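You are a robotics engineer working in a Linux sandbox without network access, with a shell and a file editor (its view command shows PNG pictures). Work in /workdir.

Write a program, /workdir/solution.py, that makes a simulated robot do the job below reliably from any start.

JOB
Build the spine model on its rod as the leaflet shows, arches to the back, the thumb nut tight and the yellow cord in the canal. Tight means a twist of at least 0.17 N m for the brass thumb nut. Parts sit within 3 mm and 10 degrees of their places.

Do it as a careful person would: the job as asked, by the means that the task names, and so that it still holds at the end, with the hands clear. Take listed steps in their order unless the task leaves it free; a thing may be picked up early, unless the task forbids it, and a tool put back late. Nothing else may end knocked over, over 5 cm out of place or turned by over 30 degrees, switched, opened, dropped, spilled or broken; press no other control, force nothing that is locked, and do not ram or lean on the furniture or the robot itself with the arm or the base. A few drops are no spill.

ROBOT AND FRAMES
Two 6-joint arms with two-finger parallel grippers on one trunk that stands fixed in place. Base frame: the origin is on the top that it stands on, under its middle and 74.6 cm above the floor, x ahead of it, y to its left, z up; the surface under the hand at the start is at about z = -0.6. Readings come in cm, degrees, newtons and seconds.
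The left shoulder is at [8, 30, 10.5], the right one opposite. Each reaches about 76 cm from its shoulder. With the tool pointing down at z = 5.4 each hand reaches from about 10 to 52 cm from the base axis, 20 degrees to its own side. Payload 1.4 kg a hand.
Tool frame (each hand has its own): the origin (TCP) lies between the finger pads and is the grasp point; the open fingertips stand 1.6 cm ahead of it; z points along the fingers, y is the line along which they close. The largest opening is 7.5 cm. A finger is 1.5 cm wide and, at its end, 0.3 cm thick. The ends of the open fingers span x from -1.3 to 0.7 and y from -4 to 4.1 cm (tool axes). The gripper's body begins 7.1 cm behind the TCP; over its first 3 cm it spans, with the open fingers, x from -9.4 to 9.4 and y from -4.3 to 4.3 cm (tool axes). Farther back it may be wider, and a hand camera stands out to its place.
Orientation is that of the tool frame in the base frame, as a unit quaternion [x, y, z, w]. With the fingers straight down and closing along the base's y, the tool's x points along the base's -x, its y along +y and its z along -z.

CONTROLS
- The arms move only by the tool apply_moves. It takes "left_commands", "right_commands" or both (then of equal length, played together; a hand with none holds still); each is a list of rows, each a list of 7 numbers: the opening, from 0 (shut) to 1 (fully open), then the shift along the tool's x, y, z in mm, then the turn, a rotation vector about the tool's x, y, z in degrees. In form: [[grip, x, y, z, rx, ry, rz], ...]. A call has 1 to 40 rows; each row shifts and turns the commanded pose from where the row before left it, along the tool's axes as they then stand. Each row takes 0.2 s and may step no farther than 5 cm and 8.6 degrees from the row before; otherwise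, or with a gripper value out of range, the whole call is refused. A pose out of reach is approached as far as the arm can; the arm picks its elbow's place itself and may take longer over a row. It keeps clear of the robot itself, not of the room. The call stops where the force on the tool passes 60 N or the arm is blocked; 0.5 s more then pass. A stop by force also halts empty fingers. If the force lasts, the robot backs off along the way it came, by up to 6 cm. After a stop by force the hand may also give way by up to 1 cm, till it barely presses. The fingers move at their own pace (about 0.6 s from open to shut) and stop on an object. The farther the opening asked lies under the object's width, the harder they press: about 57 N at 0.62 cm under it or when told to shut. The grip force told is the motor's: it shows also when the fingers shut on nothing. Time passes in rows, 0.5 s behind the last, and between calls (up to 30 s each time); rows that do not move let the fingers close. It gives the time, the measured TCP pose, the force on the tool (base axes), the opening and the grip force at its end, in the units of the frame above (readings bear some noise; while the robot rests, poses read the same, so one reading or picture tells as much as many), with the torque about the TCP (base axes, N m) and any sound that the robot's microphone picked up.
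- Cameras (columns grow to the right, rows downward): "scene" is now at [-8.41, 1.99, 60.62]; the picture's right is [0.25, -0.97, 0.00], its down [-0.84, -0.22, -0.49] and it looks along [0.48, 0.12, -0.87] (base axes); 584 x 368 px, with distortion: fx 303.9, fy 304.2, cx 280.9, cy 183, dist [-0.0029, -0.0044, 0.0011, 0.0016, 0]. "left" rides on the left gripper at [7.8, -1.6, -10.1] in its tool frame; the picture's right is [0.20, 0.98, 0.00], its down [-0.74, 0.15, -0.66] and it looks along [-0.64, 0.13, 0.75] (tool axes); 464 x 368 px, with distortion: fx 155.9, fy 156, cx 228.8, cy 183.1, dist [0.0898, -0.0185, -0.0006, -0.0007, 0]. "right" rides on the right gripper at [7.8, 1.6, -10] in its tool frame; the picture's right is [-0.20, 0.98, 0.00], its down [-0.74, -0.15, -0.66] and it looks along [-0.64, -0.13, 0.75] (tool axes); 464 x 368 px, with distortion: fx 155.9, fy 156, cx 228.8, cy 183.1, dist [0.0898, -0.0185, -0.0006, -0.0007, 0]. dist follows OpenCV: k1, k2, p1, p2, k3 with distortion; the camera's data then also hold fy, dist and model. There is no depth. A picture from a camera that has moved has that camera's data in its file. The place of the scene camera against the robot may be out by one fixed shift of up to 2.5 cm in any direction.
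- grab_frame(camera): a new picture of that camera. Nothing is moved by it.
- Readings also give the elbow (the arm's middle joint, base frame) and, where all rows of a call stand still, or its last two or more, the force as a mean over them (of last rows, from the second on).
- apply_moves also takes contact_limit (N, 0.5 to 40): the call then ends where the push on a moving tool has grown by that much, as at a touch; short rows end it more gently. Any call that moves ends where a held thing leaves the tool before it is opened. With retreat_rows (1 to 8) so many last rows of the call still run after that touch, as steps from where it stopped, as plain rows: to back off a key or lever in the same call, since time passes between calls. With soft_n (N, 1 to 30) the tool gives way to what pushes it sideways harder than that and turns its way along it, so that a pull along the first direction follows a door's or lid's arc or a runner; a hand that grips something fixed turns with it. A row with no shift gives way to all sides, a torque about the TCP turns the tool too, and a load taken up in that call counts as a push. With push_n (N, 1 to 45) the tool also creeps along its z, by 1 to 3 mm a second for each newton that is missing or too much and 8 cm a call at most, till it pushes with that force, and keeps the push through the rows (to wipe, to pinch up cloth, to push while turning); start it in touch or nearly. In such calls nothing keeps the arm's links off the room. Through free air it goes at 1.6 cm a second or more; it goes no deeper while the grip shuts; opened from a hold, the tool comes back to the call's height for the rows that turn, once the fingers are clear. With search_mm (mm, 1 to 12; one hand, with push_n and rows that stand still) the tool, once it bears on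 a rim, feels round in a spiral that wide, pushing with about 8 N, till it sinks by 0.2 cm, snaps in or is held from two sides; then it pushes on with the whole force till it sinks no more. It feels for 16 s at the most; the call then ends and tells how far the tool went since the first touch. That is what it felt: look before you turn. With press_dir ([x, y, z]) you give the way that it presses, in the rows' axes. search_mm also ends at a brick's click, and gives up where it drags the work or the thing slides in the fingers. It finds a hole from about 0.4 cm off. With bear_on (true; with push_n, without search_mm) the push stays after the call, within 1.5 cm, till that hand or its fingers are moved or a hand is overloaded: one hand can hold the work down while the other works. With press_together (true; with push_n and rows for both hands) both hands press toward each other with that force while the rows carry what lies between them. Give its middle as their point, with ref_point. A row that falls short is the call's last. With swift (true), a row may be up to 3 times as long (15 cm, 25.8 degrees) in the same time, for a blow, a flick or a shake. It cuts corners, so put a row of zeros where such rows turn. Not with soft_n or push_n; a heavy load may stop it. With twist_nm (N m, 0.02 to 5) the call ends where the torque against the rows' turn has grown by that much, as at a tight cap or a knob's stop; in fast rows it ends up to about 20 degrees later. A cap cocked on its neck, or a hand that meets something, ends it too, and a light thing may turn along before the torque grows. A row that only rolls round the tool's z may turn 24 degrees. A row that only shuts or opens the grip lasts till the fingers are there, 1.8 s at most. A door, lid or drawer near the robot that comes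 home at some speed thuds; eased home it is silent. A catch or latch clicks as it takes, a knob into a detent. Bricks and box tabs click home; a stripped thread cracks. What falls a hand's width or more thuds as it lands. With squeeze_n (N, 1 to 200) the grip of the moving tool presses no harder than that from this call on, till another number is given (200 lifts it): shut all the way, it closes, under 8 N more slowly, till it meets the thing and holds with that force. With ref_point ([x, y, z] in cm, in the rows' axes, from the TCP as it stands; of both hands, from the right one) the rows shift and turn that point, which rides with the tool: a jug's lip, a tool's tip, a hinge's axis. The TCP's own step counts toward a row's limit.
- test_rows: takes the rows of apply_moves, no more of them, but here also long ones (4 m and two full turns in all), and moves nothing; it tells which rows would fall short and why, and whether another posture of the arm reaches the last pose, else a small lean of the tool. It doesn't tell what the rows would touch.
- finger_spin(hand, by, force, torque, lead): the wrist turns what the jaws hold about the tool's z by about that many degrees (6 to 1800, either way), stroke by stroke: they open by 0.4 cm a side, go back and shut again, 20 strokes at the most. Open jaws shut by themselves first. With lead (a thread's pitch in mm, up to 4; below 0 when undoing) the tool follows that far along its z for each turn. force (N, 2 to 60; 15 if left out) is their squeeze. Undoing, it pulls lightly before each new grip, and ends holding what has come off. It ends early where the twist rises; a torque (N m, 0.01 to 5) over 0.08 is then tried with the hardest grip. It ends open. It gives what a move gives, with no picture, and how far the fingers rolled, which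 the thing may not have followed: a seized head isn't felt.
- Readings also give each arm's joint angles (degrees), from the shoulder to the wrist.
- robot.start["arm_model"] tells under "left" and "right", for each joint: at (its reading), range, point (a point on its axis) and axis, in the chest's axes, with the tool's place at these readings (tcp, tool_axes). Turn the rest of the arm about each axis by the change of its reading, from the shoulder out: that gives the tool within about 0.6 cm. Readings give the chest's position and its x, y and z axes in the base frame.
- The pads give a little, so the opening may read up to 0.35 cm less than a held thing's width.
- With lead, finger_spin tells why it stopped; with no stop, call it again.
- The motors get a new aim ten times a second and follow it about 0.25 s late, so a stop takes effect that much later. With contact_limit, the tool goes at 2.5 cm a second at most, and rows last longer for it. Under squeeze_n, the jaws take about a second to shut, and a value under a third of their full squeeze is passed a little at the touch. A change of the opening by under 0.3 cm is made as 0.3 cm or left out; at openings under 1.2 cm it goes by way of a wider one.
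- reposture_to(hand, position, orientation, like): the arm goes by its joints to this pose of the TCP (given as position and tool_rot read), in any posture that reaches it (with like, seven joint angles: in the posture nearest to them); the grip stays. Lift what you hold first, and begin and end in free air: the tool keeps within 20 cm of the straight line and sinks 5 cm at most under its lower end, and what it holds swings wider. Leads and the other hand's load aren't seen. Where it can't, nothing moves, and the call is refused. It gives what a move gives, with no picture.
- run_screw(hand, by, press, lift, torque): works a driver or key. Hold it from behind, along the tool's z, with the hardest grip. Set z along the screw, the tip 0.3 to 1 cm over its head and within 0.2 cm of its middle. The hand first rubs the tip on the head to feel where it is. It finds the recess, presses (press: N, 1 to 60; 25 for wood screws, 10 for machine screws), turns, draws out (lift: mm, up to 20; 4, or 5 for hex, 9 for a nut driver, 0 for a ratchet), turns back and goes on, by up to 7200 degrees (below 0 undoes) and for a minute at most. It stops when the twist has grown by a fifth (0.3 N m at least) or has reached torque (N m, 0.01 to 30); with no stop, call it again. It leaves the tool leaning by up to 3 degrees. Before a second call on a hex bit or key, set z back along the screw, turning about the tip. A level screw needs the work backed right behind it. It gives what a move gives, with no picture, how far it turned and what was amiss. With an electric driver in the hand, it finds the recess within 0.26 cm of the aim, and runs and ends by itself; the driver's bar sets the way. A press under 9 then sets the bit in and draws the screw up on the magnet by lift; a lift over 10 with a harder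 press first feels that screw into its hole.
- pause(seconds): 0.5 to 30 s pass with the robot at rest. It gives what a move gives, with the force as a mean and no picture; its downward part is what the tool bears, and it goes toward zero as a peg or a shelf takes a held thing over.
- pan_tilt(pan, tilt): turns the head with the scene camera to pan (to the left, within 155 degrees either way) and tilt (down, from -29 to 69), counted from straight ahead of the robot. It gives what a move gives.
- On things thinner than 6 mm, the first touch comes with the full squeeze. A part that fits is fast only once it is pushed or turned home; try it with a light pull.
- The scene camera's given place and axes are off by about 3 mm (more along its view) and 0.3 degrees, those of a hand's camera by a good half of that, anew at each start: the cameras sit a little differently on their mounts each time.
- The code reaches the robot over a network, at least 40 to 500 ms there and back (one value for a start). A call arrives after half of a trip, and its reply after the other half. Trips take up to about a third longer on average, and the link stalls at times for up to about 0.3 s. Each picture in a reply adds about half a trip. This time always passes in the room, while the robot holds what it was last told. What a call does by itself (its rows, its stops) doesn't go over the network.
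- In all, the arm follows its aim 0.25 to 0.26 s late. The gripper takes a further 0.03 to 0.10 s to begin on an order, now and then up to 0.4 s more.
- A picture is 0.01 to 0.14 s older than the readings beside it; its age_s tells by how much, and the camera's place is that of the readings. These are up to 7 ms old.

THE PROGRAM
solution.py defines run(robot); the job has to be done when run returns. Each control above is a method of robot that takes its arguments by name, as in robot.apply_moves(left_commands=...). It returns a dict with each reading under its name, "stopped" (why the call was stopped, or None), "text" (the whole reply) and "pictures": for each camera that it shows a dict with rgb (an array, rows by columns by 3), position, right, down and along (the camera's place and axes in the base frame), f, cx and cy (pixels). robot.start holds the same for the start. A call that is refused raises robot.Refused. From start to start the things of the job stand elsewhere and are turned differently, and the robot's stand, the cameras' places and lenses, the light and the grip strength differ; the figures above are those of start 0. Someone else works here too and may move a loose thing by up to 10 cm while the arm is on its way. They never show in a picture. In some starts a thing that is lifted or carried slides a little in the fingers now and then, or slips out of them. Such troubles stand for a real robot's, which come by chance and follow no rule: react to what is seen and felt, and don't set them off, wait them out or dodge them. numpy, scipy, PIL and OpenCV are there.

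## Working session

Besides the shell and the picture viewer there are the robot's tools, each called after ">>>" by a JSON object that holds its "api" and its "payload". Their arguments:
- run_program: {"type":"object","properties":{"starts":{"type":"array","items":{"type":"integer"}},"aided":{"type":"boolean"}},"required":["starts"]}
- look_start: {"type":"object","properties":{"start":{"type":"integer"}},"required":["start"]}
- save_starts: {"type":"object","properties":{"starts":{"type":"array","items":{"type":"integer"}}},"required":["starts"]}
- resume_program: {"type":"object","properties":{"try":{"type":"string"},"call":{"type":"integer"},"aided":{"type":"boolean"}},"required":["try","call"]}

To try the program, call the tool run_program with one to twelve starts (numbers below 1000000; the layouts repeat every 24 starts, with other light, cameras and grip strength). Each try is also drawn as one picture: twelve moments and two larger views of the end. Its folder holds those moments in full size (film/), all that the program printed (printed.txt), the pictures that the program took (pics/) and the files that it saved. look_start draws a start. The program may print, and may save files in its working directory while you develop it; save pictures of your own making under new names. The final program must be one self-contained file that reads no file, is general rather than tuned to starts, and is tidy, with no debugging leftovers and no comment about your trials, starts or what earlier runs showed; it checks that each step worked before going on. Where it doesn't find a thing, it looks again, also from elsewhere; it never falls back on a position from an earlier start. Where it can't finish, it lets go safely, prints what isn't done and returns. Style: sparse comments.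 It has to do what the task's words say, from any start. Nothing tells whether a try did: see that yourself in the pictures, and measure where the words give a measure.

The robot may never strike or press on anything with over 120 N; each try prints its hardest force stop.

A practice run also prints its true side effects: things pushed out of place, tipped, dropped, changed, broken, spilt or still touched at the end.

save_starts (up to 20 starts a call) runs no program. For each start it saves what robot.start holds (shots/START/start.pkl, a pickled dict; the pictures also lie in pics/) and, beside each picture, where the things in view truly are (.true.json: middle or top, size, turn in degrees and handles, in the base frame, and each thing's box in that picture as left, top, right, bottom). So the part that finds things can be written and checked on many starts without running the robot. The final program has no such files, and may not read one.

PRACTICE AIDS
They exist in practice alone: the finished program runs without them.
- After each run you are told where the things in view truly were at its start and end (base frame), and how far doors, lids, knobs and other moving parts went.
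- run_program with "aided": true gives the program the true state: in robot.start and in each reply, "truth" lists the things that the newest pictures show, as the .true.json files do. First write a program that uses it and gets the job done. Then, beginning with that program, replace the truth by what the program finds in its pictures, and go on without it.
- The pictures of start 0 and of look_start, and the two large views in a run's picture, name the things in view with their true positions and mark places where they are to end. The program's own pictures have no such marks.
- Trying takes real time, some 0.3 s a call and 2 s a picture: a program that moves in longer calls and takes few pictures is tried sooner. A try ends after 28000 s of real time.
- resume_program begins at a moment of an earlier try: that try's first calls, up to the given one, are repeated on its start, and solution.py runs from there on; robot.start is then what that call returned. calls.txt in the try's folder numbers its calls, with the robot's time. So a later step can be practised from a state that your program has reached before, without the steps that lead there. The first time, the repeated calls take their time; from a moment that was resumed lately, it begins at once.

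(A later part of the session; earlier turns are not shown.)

>>> {"api": "run_program", "payload": {"starts": [352,353,354,355,356,357,358,359,360,361,362,363], "aided": false}}

```text
start 352: the program ran to its end; ended at 1165 s after 694 calls; force stops 0; side effects: none; picture: runs/068_start352/film.png
truly, at the start (base frame, cm): spinal disc middle [20.0, 2.8, -0.5], turned -116.0 degrees; red tipped vertebra middle [36.2, 46.2, 0.4], turned -72.0 degrees; spinal disc middle [23.0, -5.3, -0.5], turned -133.0 degrees; spinal disc middle [48.3, 0.5, -0.5], turned -13.0 degrees; yellow tipped vertebra middle [30.6, 64.1, 0.4], turned -7.0 degrees; spinal disc middle [34.7, -5.4, -0.5], turned -75.0 degrees; green tipped vertebra middle [38.8, 32.6, 0.4], turned -70.0 degrees; spinal disc middle [25.6, -19.3, -0.5], turned -31.0 degrees; blue tipped vertebra middle [42.1, 60.1, 0.3], turned 163.0 degrees; spinal disc middle [49.5, 15.0, -0.5], turned 8.0 degrees; purple tipped vertebra middle [10.8, 54.6, 0.3], turned 14.0 degrees; black collar middle [24.1, -12.5, -0.4], turned -151.0 degrees; spinal cord model middle [23.6, -6.8, 0.4], turned -128.0 degrees; brass thumb nut middle [15.0, -11.2, -0.2], turned 20.0 degrees; cord holder middle [40.0, -23.4, 3.0], turned -93.0 degrees; spine stand middle [33.6, 15.9, 12.8], turned -93.0 degrees
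truly, at the end (base frame, cm): spinal disc middle [32.3, 15.9, 15.0], turned -91.0 degrees; red tipped vertebra middle [35.0, 15.8, 6.8], turned -93.0 degrees; spinal disc middle [32.3, 16.0, 18.2], turned -91.0 degrees; orange tipped vertebra middle [35.0, 15.8, 10.1], turned -93.0 degrees; spinal disc middle [32.4, 16.0, 8.4], turned 87.0 degrees; yellow tipped vertebra middle [35.0, 15.9, 13.4], turned -92.0 degrees; spinal disc middle [32.3, 16.0, 11.7], turned -93.0 degrees; green tipped vertebra middle [35.1, 15.9, 16.6], turned -91.0 degrees; spinal disc middle [32.3, 16.0, 21.3], turned 89.0 degrees; blue tipped vertebra middle [35.1, 16.0, 19.8], turned -90.0 degrees; purple tipped vertebra middle [35.2, 16.1, 22.8], turned -88.0 degrees; black collar middle [32.3, 16.0, 24.3], turned -69.0 degrees; spinal cord model middle [35.1, 15.7, 21.1], turned 72.0 degrees; brass thumb nut middle [32.3, 15.9, 25.5], turned 81.0 degrees
Trouble: the left arm stopped: stopped in row 3 (left hand): the held thing left the tool; the commanded pose is now the measured one
The model is built.

start 353: the program ran to its end; ended at 1306 s after 742 calls; force stops 0; side effects: none; picture: runs/068_start353/film.png
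truly, at the start (base frame, cm): spinal disc middle [35.8, -1.7, 0.0], turned -106.0 degrees; red tipped vertebra middle [43.1, 50.8, 0.8], turned 84.0 degrees; spinal disc middle [24.9, -34.8, 0.0], turned 37.0 degrees; orange tipped vertebra middle [23.3, 27.9, 0.8], turned -21.0 degrees; spinal disc middle [50.8, 2.3, 0.0], turned -147.0 degrees; yellow tipped vertebra middle [31.1, 63.6, 0.8], turned -9.0 degrees; spinal disc middle [31.7, -16.5, 0.0], turned -102.0 degrees; green tipped vertebra middle [19.6, 16.6, 0.8], turned 88.0 degrees; spinal disc middle [56.2, -4.6, 0.0], turned 160.0 degrees; blue tipped vertebra middle [45.1, 62.8, 0.8], turned 94.0 degrees; spinal disc middle [20.8, -18.9, 0.0], turned -44.0 degrees; purple tipped vertebra middle [32.7, 40.3, 0.7], turned -17.0 degrees; black collar middle [7.1, -6.2, 0.0], turned 131.0 degrees; spinal cord model middle [43.6, -31.0, 0.4], turned 83.0 degrees; brass thumb nut middle [26.6, -28.7, 0.3], turned 20.0 degrees; cord holder middle [41.6, -24.3, 3.5], turned -96.0 degrees
truly, at the end (base frame, cm): spinal disc middle [36.4, 15.6, 12.1], turned -96.0 degrees; red tipped vertebra middle [39.1, 15.3, 7.2], turned -97.0 degrees; spinal disc middle [36.4, 15.6, 21.7], turned 85.0 degrees; orange tipped vertebra middle [39.1, 15.2, 10.5], turned -98.0 degrees; spinal disc middle [36.5, 15.6, 5.6], turned -97.0 degrees; yellow tipped vertebra middle [39.2, 15.3, 13.8], turned -97.0 degrees; spinal disc middle [36.4, 15.6, 15.4], turned -96.0 degrees; green tipped vertebra middle [39.2, 15.3, 17.0], turned -96.0 degrees; spinal disc middle [36.4, 15.6, 8.8], turned -96.0 degrees; blue tipped vertebra middle [39.2, 15.3, 20.2], turned -96.0 degrees; spinal disc middle [36.4, 15.6, 18.6], turned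 84.0 degrees; purple tipped vertebra middle [39.2, 15.3, 23.2], turned -96.0 degrees; black collar middle [36.4, 15.6, 24.8], turned -64.0 degrees; spinal cord model middle [39.1, 15.0, 21.5], turned 89.0 degrees; brass thumb nut middle [36.4, 15.6, 25.9], turned -178.0 degrees
Trouble: the right arm stopped: stopped in row 4 (right hand): the held thing left the tool; the commanded pose is now the measured one
Trouble: the left arm stopped: stopped in row 4 (left hand): the held thing left the tool; the commanded pose is now the measured one
The model is built.

start 354: the program ran to its end; ended at 1410 s after 792 calls; force stops 0; side effects: none; picture: runs/068_start354/film.png
truly, at the start (base frame, cm): spinal disc middle [29.4, -59.7, 0.3], turned 86.0 degrees; red tipped vertebra middle [39.1, 12.8, 1.1], turned -107.0 degrees; spinal disc middle [28.6, -38.2, 0.3], turned -70.0 degrees; orange tipped vertebra middle [20.1, -16.0, 1.1], turned 171.0 degrees; spinal disc middle [48.4, -31.1, 0.3], turned 46.0 degrees; yellow tipped vertebra middle [23.1, 29.9, 1.1], turned 73.0 degrees; spinal disc middle [34.1, 0.4, 0.3], turned -95.0 degrees; green tipped vertebra middle [43.3, -3.7, 1.1], turned -20.0 degrees; spinal disc middle [19.7, -67.1, 0.3], turned -25.0 degrees; blue tipped vertebra middle [34.7, 31.0, 1.1], turned -1.0 degrees; spinal disc middle [48.9, -39.5, 0.3], turned -98.0 degrees; purple tipped vertebra middle [17.2, 11.8, 1.0], turned -161.0 degrees; spinal cord model middle [19.9, -65.9, 1.1], turned -94.0 degrees; brass thumb nut middle [21.4, -52.6, 0.6], turned -88.0 degrees; spine stand middle [36.4, -18.7, 13.5], turned -94.0 degrees; cord holder middle [42.1, -58.2, 3.8], turned -94.0 degrees
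truly, at the end (base frame, cm): spinal disc middle [35.2, -18.6, 18.8], turned 84.0 degrees; red tipped vertebra middle [37.9, -18.8, 7.5], turned -95.0 degrees; spinal disc middle [35.2, -18.6, 15.6], turned -96.0 degrees; orange tipped vertebra middle [37.9, -18.8, 10.8], turned -94.0 degrees; spinal disc middle [35.2, -18.6, 5.9], turned 86.0 degrees; yellow tipped vertebra middle [38.0, -18.8, 14.1], turned -95.0 degrees; spinal disc middle [35.2, -18.6, 12.4], turned -94.0 degrees; green tipped vertebra middle [38.0, -18.9, 17.3], turned -96.0 degrees; spinal disc middle [35.2, -18.6, 22.0], turned 84.0 degrees; blue tipped vertebra middle [38.0, -18.9, 20.4], turned -97.0 degrees; spinal disc middle [35.2, -18.6, 9.1], turned -94.0 degrees; purple tipped vertebra middle [38.0, -19.0, 23.5], turned -97.0 degrees; black collar middle [35.1, -18.6, 25.0], turned 151.0 degrees; spinal cord model middle [37.9, -18.7, 21.8], turned 117.0 degrees; brass thumb nut middle [35.2, -18.6, 26.2], turned 105.0 degrees
The model is built.

start 355: the program ran to its end; ended at 1373 s after 800 calls; force stops 0; side effects: none; picture: runs/068_start355/film.png
truly, at the start (base frame, cm): spinal disc middle [37.0, -10.4, 0.3], turned -87.0 degrees; red tipped vertebra middle [18.4, 20.2, 1.1], turned 136.0 degrees; spinal disc middle [17.6, -16.7, 0.3], turned 173.0 degrees; orange tipped vertebra middle [21.4, 54.7, 1.1], turned 43.0 degrees; spinal disc middle [27.6, -16.0, 0.3], turned -34.0 degrees; yellow tipped vertebra middle [34.4, 47.8, 1.1], turned 74.0 degrees; spinal disc middle [52.3, 8.1, 0.3], turned -63.0 degrees; green tipped vertebra middle [41.2, 35.5, 1.1], turned 89.0 degrees; spinal disc middle [30.6, -27.0, 0.3], turned -111.0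 degrees; blue tipped vertebra middle [39.9, 63.8, 1.1], turned 89.0 degrees; spinal disc middle [53.6, -5.3, 0.3], turned -166.0 degrees; purple tipped vertebra middle [19.9, 33.4, 1.0], turned -57.0 degrees; black collar middle [45.4, -14.1, 0.3], turned 144.0 degrees; spinal cord model middle [24.5, -16.6, 0.7], turned 17.0 degrees; brass thumb nut middle [43.7, -2.8, 0.6], turned -167.0 degrees; cord holder middle [40.6, -25.7, 3.8], turned -96.0 degrees
truly, at the end (base frame, cm): spinal disc middle [35.4, 14.1, 12.4], turned 82.0 degrees; red tipped vertebra middle [38.0, 13.6, 7.5], turned -99.0 degrees; spinal disc middle [35.3, 14.0, 18.8], turned -98.0 degrees; orange tipped vertebra middle [38.0, 13.7, 10.8], turned -98.0 degrees; spinal disc middle [35.4, 14.0, 15.6], turned 81.0 degrees; yellow tipped vertebra middle [38.1, 13.7, 14.0], turned -98.0 degrees; spinal disc middle [35.4, 14.0, 5.8], turned 83.0 degrees; green tipped vertebra middle [38.1, 13.6, 17.3], turned -100.0 degrees; spinal disc middle [35.3, 14.1, 22.0], turned 82.0 degrees; blue tipped vertebra middle [38.1, 13.6, 20.4], turned -100.0 degrees; spinal disc middle [35.4, 14.1, 9.1], turned -97.0 degrees; purple tipped vertebra middle [38.2, 13.6, 23.5], turned -99.0 degrees; black collar middle [35.3, 14.1, 25.0], turned -171.0 degrees; spinal cord model middle [38.1, 13.7, 21.8], turned 93.0 degrees; brass thumb nut middle [35.3, 14.0, 26.2], turned -11.0 degrees
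The model is built.

start 356: the program ran to its end; ended at 1129 s after 650 calls; force stops 0; side effects: none; picture: runs/068_start356/film.png
truly, at the start (base frame, cm): spinal disc middle [33.7, -39.2, -0.5], turned 153.0 degrees; red tipped vertebra middle [31.7, 18.4, 0.3], turned -47.0 degrees; spinal disc middle [56.8, -24.7, -0.5], turned 162.0 degrees; orange tipped vertebra middle [25.7, 2.0, 0.3], turned -163.0 degrees; spinal disc middle [11.6, -19.2, -0.5], turned -88.0 degrees; yellow tipped vertebra middle [7.3, 12.1, 0.3], turned -78.0 degrees; spinal disc middle [21.2, -8.6, -0.5], turned -89.0 degrees; green tipped vertebra middle [39.3, 6.6, 0.3], turned -58.0 degrees; spinal disc middle [31.0, -27.2, -0.5], turned -27.0 degrees; blue tipped vertebra middle [22.8, 34.0, 0.3], turned 66.0 degrees; spinal disc middle [37.8, -65.0, -0.5], turned 87.0 degrees; purple tipped vertebra middle [9.7, -2.1, 0.2], turned -173.0 degrees; black collar middle [23.0, -19.4, -0.5], turned -32.0 degrees; spinal cord model middle [32.5, -44.4, -0.1], turned 157.0 degrees; brass thumb nut middle [41.7, -40.9, -0.2], turned 51.0 degrees; spine stand middle [35.6, -12.0, 12.7], turned -80.0 degrees
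truly, at the end (base frame, cm): spinal disc middle [34.4, -12.2, 14.9], turned 99.0 degrees; red tipped vertebra middle [37.0, -11.8, 6.7], turned -81.0 degrees; orange tipped vertebra middle [37.0, -11.8, 10.0], turned -81.0 degrees; spinal disc middle [34.3, -12.2, 18.1], turned -81.0 degrees; yellow tipped vertebra middle [37.1, -11.8, 13.3], turned -80.0 degrees; spinal disc middle [34.3, -12.3, 11.7], turned -82.0 degrees; green tipped vertebra middle [37.1, -11.8, 16.5], turned -81.0 degrees; spinal disc middle [34.3, -12.3, 8.4], turned -80.0 degrees; blue tipped vertebra middle [37.1, -11.8, 19.7], turned -81.0 degrees; spinal disc middle [34.3, -12.2, 21.2], turned 99.0 degrees; purple tipped vertebra middle [37.1, -11.8, 22.8], turned -81.0 degrees; black collar middle [34.3, -12.3, 24.3], turned -92.0 degrees; spinal cord model middle [37.3, -11.7, 21.1], turned 90.0 degrees; brass thumb nut middle [34.4, -12.3, 25.4], turned 54.0 degrees
Trouble: the right arm stopped: fell short
The model is built.

start 357: the program ran to its end; ended at 1375 s after 759 calls; force stops 0; side effects: none; picture: runs/068_start357/film.png
truly, at the start (base frame, cm): spinal disc middle [36.8, -6.6, 0.0], turned -92.0 degrees; red tipped vertebra middle [42.1, 54.2, 0.8], turned -47.0 degrees; spinal disc middle [14.6, -8.4, 0.0], turned 141.0 degrees; orange tipped vertebra middle [28.6, 36.1, 0.8], turned 0.0 degrees; spinal disc middle [30.5, -20.2, 0.0], turned 0.0 degrees; yellow tipped vertebra middle [24.6, 64.0, 0.8], turned -27.0 degrees; spinal disc middle [26.1, 6.2, 0.0], turned 134.0 degrees; green tipped vertebra middle [41.7, 37.9, 0.8], turned -48.0 degrees; spinal disc middle [9.0, 5.5, 0.0], turned -123.0 degrees; blue tipped vertebra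 middle [37.6, 71.3, 0.8], turned -5.0 degrees; spinal disc middle [21.1, -24.8, 0.0], turned -178.0 degrees; purple tipped vertebra middle [21.6, 50.4, 0.7], turned 82.0 degrees; black collar middle [23.3, 19.0, 0.0], turned 93.0 degrees; spinal cord model middle [52.7, -3.6, 0.4], turned -121.0 degrees; brass thumb nut middle [44.9, 5.7, 0.3], turned 122.0 degrees; spine stand middle [35.4, 20.1, 13.2], turned -90.0 degrees
truly, at the end (base frame, cm): red tipped vertebra middle [36.7, 20.0, 7.2], turned -92.0 degrees; spinal disc middle [34.0, 20.1, 18.5], turned -90.0 degrees; orange tipped vertebra middle [36.7, 20.0, 10.5], turned -91.0 degrees; spinal disc middle [34.0, 20.1, 15.3], turned 89.0 degrees; yellow tipped vertebra middle [36.8, 19.9, 13.8], turned -92.0 degrees; green tipped vertebra middle [36.8, 20.0, 17.0], turned -92.0 degrees; spinal disc middle [34.0, 20.1, 12.1], turned -92.0 degrees; blue tipped vertebra middle [36.9, 20.0, 20.1], turned -92.0 degrees; spinal disc middle [34.0, 20.1, 21.7], turned -92.0 degrees; purple tipped vertebra middle [36.9, 20.0, 23.2], turned -91.0 degrees; black collar middle [34.0, 20.1, 24.7], turned 81.0 degrees; spinal cord model middle [36.7, 20.1, 21.5], turned 101.0 degrees; brass thumb nut middle [34.0, 20.0, 25.9], turned -52.0 degrees
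The model is built.

start 358: the program ran to its end; ended at 1332 s after 802 calls; force stops 0; side effects: none; picture: runs/068_start358/film.png
truly, at the start (base frame, cm): spinal disc middle [29.4, -7.1, 0.2], turned 71.0 degrees; red tipped vertebra middle [38.3, 27.8, 1.0], turned -159.0 degrees; spinal disc middle [40.9, -23.3, 0.2], turned 98.0 degrees; orange tipped vertebra middle [22.0, 10.0, 1.0], turned 59.0 degrees; spinal disc middle [13.8, -0.7, 0.2], turned -37.0 degrees; yellow tipped vertebra middle [47.2, 58.2, 1.0], turned 158.0 degrees; spinal disc middle [24.3, -14.5, 0.2], turned 117.0 degrees; green tipped vertebra middle [20.6, 26.9, 1.0], turned -127.0 degrees; spinal disc middle [13.9, -24.5, 0.2], turned -102.0 degrees; blue tipped vertebra middle [45.0, 46.0, 1.0], turned 62.0 degrees; spinal disc middle [22.5, -32.7, 0.2], turned 54.0 degrees; purple tipped vertebra middle [21.6, 47.0, 0.9], turned -142.0 degrees; black collar middle [5.5, -8.5, 0.2], turned -130.0 degrees; spinal cord model middle [39.3, -13.4, 0.6], turned 59.0 degrees; brass thumb nut middle [49.4, -9.3, 0.5], turned -100.0 degrees; cord holder middle [33.3, -19.1, 3.7], turned -96.0 degrees
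truly, at the end (base frame, cm): spinal disc middle [36.1, 9.7, 5.8], turned 75.0 degrees; red tipped vertebra middle [38.7, 8.9, 7.4], turned -105.0 degrees; spinal disc middle [36.1, 9.7, 9.0], turned -105.0 degrees; orange tipped vertebra middle [38.8, 8.9, 10.7], turned -106.0 degrees; spinal disc middle [36.2, 9.7, 15.5], turned 73.0 degrees; yellow tipped vertebra middle [38.8, 8.9, 13.9], turned -107.0 degrees; spinal disc middle [36.2, 9.7, 12.3], turned 74.0 degrees; green tipped vertebra middle [38.8, 8.9, 17.2], turned -106.0 degrees; spinal disc middle [36.1, 9.7, 21.9], turned 73.0 degrees; blue tipped vertebra middle [38.8, 8.8, 20.3], turned -109.0 degrees; spinal disc middle [36.1, 9.7, 18.7], turned -107.0 degrees; purple tipped vertebra middle [38.9, 8.9, 23.4], turned -108.0 degrees; black collar middle [36.1, 9.8, 24.9], turned 6.0 degrees; spinal cord model middle [39.0, 9.0, 21.7], turned 86.0 degrees; brass thumb nut middle [36.1, 9.7, 26.1], turned 4.0 degrees
Trouble: the fingers missed the disc
The model is built.

start 359: the program ran to its end; ended at 1479 s after 703 calls; force stops 0; side effects: none; picture: runs/068_start359/film.png
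truly, at the start (base frame, cm): spinal disc middle [34.2, -3.8, -0.1], turned 39.0 degrees; red tipped vertebra middle [43.8, 39.5, 0.8], turned -32.0 degrees; spinal disc middle [51.9, -7.6, -0.1], turned -19.0 degrees; orange tipped vertebra middle [20.8, 59.8, 0.8], turned 64.0 degrees; spinal disc middle [23.3, -15.1, -0.1], turned 144.0 degrees; yellow tipped vertebra middle [32.9, 54.7, 0.8], turned -85.0 degrees; spinal disc middle [38.7, -11.1, -0.1], turned -6.0 degrees; green tipped vertebra middle [19.2, 18.8, 0.7], turned 49.0 degrees; spinal disc middle [42.1, -5.1, -0.1], turned 12.0 degrees; blue tipped vertebra middle [48.9, 54.0, 0.7], turned 90.0 degrees; spinal disc middle [51.2, 12.3, -0.1], turned 127.0 degrees; purple tipped vertebra middle [20.4, 37.8, 0.6], turned -75.0 degrees; black collar middle [42.6, -16.9, 0.0], turned 159.0 degrees; spinal cord model middle [30.8, -15.6, 0.3], turned -56.0 degrees; brass thumb nut middle [27.4, -1.2, 0.2], turned 42.0 degrees; cord holder middle [38.5, -25.4, 3.4], turned -97.0 degrees
truly, at the end (base frame, cm): spinal disc middle [34.1, 14.5, 15.4], turned 83.0 degrees; red tipped vertebra middle [36.7, 14.1, 7.2], turned -98.0 degrees; spinal disc middle [34.1, 14.5, 12.1], turned 83.0 degrees; orange tipped vertebra middle [36.8, 14.2, 10.5], turned -97.0 degrees; spinal disc middle [34.1, 14.5, 21.7], turned -97.0 degrees; yellow tipped vertebra middle [36.7, 14.1, 13.8], turned -97.0 degrees; spinal disc middle [34.1, 14.5, 18.6], turned 83.0 degrees; green tipped vertebra middle [36.8, 14.2, 17.0], turned -97.0 degrees; spinal disc middle [34.1, 14.4, 8.8], turned 83.0 degrees; blue tipped vertebra middle [36.8, 14.2, 20.1], turned -97.0 degrees; purple tipped vertebra middle [36.9, 14.2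, 23.2], turned -95.0 degrees; black collar middle [34.0, 14.5, 24.7], turned -155.0 degrees; spinal cord model middle [36.9, 14.1, 21.5], turned 73.0 degrees; brass thumb nut middle [34.0, 14.5, 25.9], turned 73.0 degrees
The model is built.

start 360: the program ran to its end; ended at 1284 s after 768 calls; force stops 0; side effects: none; picture: runs/068_start360/film.png
truly, at the start (base frame, cm): spinal disc middle [20.5, 6.4, -0.2], turned 174.0 degrees; red tipped vertebra middle [49.5, 34.4, 0.7], turned -99.0 degrees; spinal disc middle [49.1, -5.6, -0.2], turned -106.0 degrees; orange tipped vertebra middle [35.1, 53.5, 0.7], turned 113.0 degrees; spinal disc middle [7.3, -9.5, -0.2], turned -15.0 degrees; yellow tipped vertebra middle [50.2, 50.3, 0.7], turned 163.0 degrees; spinal disc middle [21.1, -4.6, -0.2], turned -164.0 degrees; green tipped vertebra middle [19.6, 24.2, 0.6], turned 169.0 degrees; spinal disc middle [38.6, -13.0, -0.2], turned -90.0 degrees; blue tipped vertebra middle [28.3, 40.0, 0.6], turned 29.0 degrees; spinal disc middle [59.0, -17.0, -0.2], turned 144.0 degrees; purple tipped vertebra middle [33.2, 25.8, 0.5], turned 73.0 degrees; black collar middle [30.4, -28.0, -0.1], turned 123.0 degrees; spinal cord model middle [10.1, -12.0, 0.2], turned -5.0 degrees; brass thumb nut middle [41.4, -19.5, 0.1], turned 130.0 degrees; cord holder middle [39.2, -29.1, 3.3], turned -102.0 degrees
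truly, at the end (base frame, cm): spinal disc middle [37.8, 11.1, 15.3], turned -101.0 degrees; red tipped vertebra middle [40.4, 10.6, 7.1], turned -101.0 degrees; spinal disc middle [37.7, 11.1, 5.4], turned -101.0 degrees; orange tipped vertebra middle [40.3, 10.5, 10.4], turned -101.0 degrees; spinal disc middle [37.7, 11.1, 21.6], turned -101.0 degrees; yellow tipped vertebra middle [40.4, 10.6, 13.7], turned -100.0 degrees; spinal disc middle [37.7, 11.1, 18.5], turned -102.0 degrees; green tipped vertebra middle [40.5, 10.6, 16.9], turned -100.0 degrees; spinal disc middle [37.8, 11.1, 8.7], turned -102.0 degrees; blue tipped vertebra middle [40.5, 10.6, 20.0], turned -101.0 degrees; spinal disc middle [37.7, 11.0, 12.0], turned -101.0 degrees; purple tipped vertebra middle [40.6, 10.6, 23.1], turned -101.0 degrees; black collar middle [37.8, 11.1, 24.6], turned -124.0 degrees; spinal cord model middle [40.7, 10.5, 21.4], turned 105.0 degrees; brass thumb nut middle [37.7, 11.1, 25.8], turned 155.0 degrees
Trouble: the blue sticks on the rod
Trouble: the fingers missed the blue
The model is built.

start 361: the program ran to its end; ended at 1283 s after 780 calls; force stops 0; side effects: none; picture: runs/068_start361/film.png
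truly, at the start (base frame, cm): spinal disc middle [52.7, -10.1, -0.5], turned 99.0 degrees; red tipped vertebra middle [39.9, 24.0, 0.3], turned -81.0 degrees; spinal disc middle [25.5, -21.4, -0.5], turned -128.0 degrees; orange tipped vertebra middle [17.3, -1.0, 0.3], turned -101.0 degrees; spinal disc middle [46.0, -27.2, -0.5], turned -111.0 degrees; yellow tipped vertebra middle [29.5, 42.5, 0.3], turned 102.0 degrees; spinal disc middle [51.6, -19.6, -0.5], turned 35.0 degrees; green tipped vertebra middle [41.4, 11.8, 0.3], turned 47.0 degrees; spinal disc middle [13.4, -20.1, -0.5], turned 13.0 degrees; blue tipped vertebra middle [12.7, 16.9, 0.3], turned -145.0 degrees; spinal disc middle [55.2, -26.0, -0.5], turned 176.0 degrees; purple tipped vertebra middle [25.3, 14.5, 0.2], turned -57.0 degrees; black collar middle [31.3, -39.3, -0.5], turned 46.0 degrees; spinal cord model middle [46.5, -36.0, -0.1], turned 113.0 degrees; brass thumb nut middle [37.1, -34.7, -0.2], turned 160.0 degrees; leaflet middle [59.2, 24.3, 12.3], turned -77.0 degrees
truly, at the end (base frame, cm): spinal disc middle [38.2, -6.8, 5.1], turned 99.0 degrees; red tipped vertebra middle [40.8, -6.4, 6.7], turned -83.0 degrees; spinal disc middle [38.1, -6.7, 18.1], turned -81.0 degrees; orange tipped vertebra middle [40.8, -6.4, 10.0], turned -82.0 degrees; spinal disc middle [38.2, -6.8, 14.9], turned -81.0 degrees; yellow tipped vertebra middle [40.9, -6.4, 13.3], turned -81.0 degrees; spinal disc middle [38.2, -6.8, 8.3], turned -81.0 degrees; green tipped vertebra middle [40.9, -6.4, 16.5], turned -83.0 degrees; spinal disc middle [38.2, -6.8, 21.2], turned 98.0 degrees; blue tipped vertebra middle [41.0, -6.3, 19.7], turned -81.0 degrees; spinal disc middle [38.2, -6.8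, 11.6], turned 99.0 degrees; purple tipped vertebra middle [41.0, -6.3, 22.7], turned -82.0 degrees; black collar middle [38.1, -6.8, 24.3], turned 74.0 degrees; spinal cord model middle [40.9, -6.6, 21.0], turned 108.0 degrees; brass thumb nut middle [38.2, -6.8, 25.4], turned 163.0 degrees
The model is built.

start 362: the program ran to its end; ended at 1198 s after 680 calls; force stops 0; side effects: none; picture: runs/068_start362/film.png
truly, at the start (base frame, cm): spinal disc middle [44.4, -10.3, -0.4], turned 6.0 degrees; red tipped vertebra middle [35.8, 12.0, 0.4], turned -106.0 degrees; spinal disc middle [54.2, -19.7, -0.4], turned -131.0 degrees; orange tipped vertebra middle [11.2, -10.1, 0.4], turned 12.0 degrees; spinal disc middle [8.7, -49.5, -0.4], turned -73.0 degrees; yellow tipped vertebra middle [20.5, 34.0, 0.4], turned -102.0 degrees; spinal disc middle [20.4, -2.9, -0.4], turned -98.0 degrees; green tipped vertebra middle [20.5, 6.9, 0.4], turned -8.0 degrees; spinal disc middle [58.7, -48.3, -0.4], turned -45.0 degrees; blue tipped vertebra middle [33.5, 27.8, 0.4], turned -26.0 degrees; spinal disc middle [30.0, -53.1, -0.4], turned 143.0 degrees; purple tipped vertebra middle [17.7, 19.3, 0.3], turned 46.0 degrees; black collar middle [35.8, -27.5, -0.4], turned -124.0 degrees; spinal cord model middle [23.3, -42.0, 0.0], turned -105.0 degrees; brass thumb nut middle [49.0, -30.0, -0.1], turned -79.0 degrees; leaflet middle [54.7, 16.8, 12.4], turned -86.0 degrees
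truly, at the end (base frame, cm): red tipped vertebra middle [33.7, -9.8, 6.8], turned -88.0 degrees; spinal disc middle [31.0, -9.9, 8.4], turned -87.0 degrees; orange tipped vertebra middle [33.7, -9.9, 10.1], turned -89.0 degrees; spinal disc middle [31.0, -9.9, 21.3], turned -88.0 degrees; yellow tipped vertebra middle [33.8, -9.8, 13.4], turned -87.0 degrees; spinal disc middle [31.0, -9.9, 11.7], turned -88.0 degrees; green tipped vertebra middle [33.8, -9.9, 16.6], turned -90.0 degrees; spinal disc middle [31.0, -9.9, 14.9], turned -88.0 degrees; blue tipped vertebra middle [33.8, -9.8, 19.7], turned -89.0 degrees; spinal disc middle [31.0, -9.9, 18.1], turned 92.0 degrees; purple tipped vertebra middle [33.8, -9.9, 22.8], turned -90.0 degrees; black collar middle [31.0, -9.8, 24.3], turned -126.0 degrees; spinal cord model middle [33.8, -9.6, 21.1], turned 83.0 degrees; brass thumb nut middle [31.0, -9.9, 25.5], turned 51.0 degrees
The model is built.

start 363: the program ran to its end; ended at 1315 s after 765 calls; force stops 0; side effects: none; picture: runs/068_start363/film.png
truly, at the start (base frame, cm): spinal disc middle [24.0, -5.4, -0.4], turned 79.0 degrees; red tipped vertebra middle [28.6, 49.2, 0.5], turned -156.0 degrees; spinal disc middle [41.2, 0.1, -0.4], turned -82.0 degrees; orange tipped vertebra middle [20.3, 34.1, 0.5], turned 82.0 degrees; spinal disc middle [21.7, 2.0, -0.4], turned -174.0 degrees; yellow tipped vertebra middle [27.3, 63.2, 0.5], turned 158.0 degrees; spinal disc middle [21.2, 9.6, -0.4], turned 115.0 degrees; green tipped vertebra middle [11.3, 53.9, 0.4], turned 82.0 degrees; spinal disc middle [4.1, -11.9, -0.4], turned 71.0 degrees; blue tipped vertebra middle [42.4, 61.5, 0.4], turned -27.0 degrees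; spinal disc middle [59.7, 13.0, -0.4], turned 44.0 degrees; purple tipped vertebra middle [34.9, 36.6, 0.3], turned -64.0 degrees; black collar middle [27.9, -17.0, -0.3], turned -121.0 degrees; spinal cord model middle [31.6, -11.1, 0.0], turned 105.0 degrees; brass thumb nut middle [53.1, -10.9, -0.1], turned 68.0 degrees; cord holder middle [44.3, -20.0, 3.1], turned -88.0 degrees
truly, at the end (base frame, cm): spinal disc middle [33.3, 18.6, 18.2], turned 88.0 degrees; red tipped vertebra middle [36.0, 18.6, 6.9], turned -89.0 degrees; spinal disc middle [33.3, 18.5, 8.5], turned -90.0 degrees; orange tipped vertebra middle [36.0, 18.6, 10.1], turned -90.0 degrees; spinal disc middle [33.3, 18.6, 15.0], turned -91.0 degrees; yellow tipped vertebra middle [36.0, 18.5, 13.4], turned -91.0 degrees; spinal disc middle [33.3, 18.5, 11.8], turned 90.0 degrees; green tipped vertebra middle [36.1, 18.5, 16.6], turned -92.0 degrees; spinal disc middle [33.3, 18.6, 21.3], turned -91.0 degrees; blue tipped vertebra middle [36.1, 18.5, 19.8], turned -92.0 degrees; spinal disc middle [33.3, 18.6, 5.2], turned 91.0 degrees; purple tipped vertebra middle [36.1, 18.4, 22.8], turned -93.0 degrees; black collar middle [33.2, 18.6, 24.4], turned -51.0 degrees; spinal cord model middle [36.1, 18.7, 21.2], turned 100.0 degrees; brass thumb nut middle [33.3, 18.5, 25.5], turned -85.0 degrees
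The model is built.
```

```bash
cd /workdir && cmp solution.py sol_v5.py && wc -l solution.py && grep -n '#' solution.py | head -80 && grep -n -i -E 'open\(|imwrite|pickle|truth|np\.save|debug' solution.py | head; ls; ls runs 2>/dev/null | tail -5
```

```text
2005 solution.py
68:    # base turn, base shift, joint offsets, sag, play of the first joint, camera turn, camera shift
616:# width, depth and height of the body, and the span of the side processes
721:# the colours that a top and the table take under a lamp's sheen
723:# how much more readily than a vertebra a shape fits a picture
756:# brightness, red against green, yellow against blue
1041:                thing = locate(view, mask, thing, 12, 16)  # its outline changes with the place it is seen at
1140:LOW = 2.7  # no loose part is higher
1367:LEAST_TILT = -38  # beyond it the gripper's body meets the table
1370:DEEPER = {"nut": 0.25, "collar": 0.2}  # how far the fingertips reach past the middle
1381:            self.cost += max(20 - tilt, 0) / 3  # the fingers' broad side would meet the flange
1383:            self.cost += 24 + tilt / 5  # gripped aslant, the oval tends to squirt out
1432:        self.offset = np.where([1, 0, 1], (thing.p - p) @ rot, -grip.place @ grip.rot)  # the jaws centre it
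1478:        blocks[blocks[:, -1] > LOW, -2:] -= self.slack  # in need, the arm may pass closer by tall things
1708:# how far behind the rod the cord belongs, and where its flange just clears the nut
1710:# twists as felt through the joints: surely tight enough, and at the nut's firm stop
1820:                # once on the flat bar, a part would jam if it were pulled back up
1887:        grip.place[0] += 0.15  # the pads cover the whole of two flats
dbg.py
kin.py
mk.sh
mock.sh
old
pics
pr.sh
rs.sh
runs
shots
sol_v1.py
sol_v2.py
sol_v3.py
sol_v4.py
sol_v5.py
solution.py
src
start0
tools
v
x1.py
x10.py
x11.py
x12.py
x13.py
x14.py
x15.py
x16.py
x17.py
x18.py
x19.py
x2.py
x3.py
x4.py
x5.py
x6.py
x7.py
x8.py
x9.py
068_start359
068_start360
068_start361
068_start362
068_start363
```

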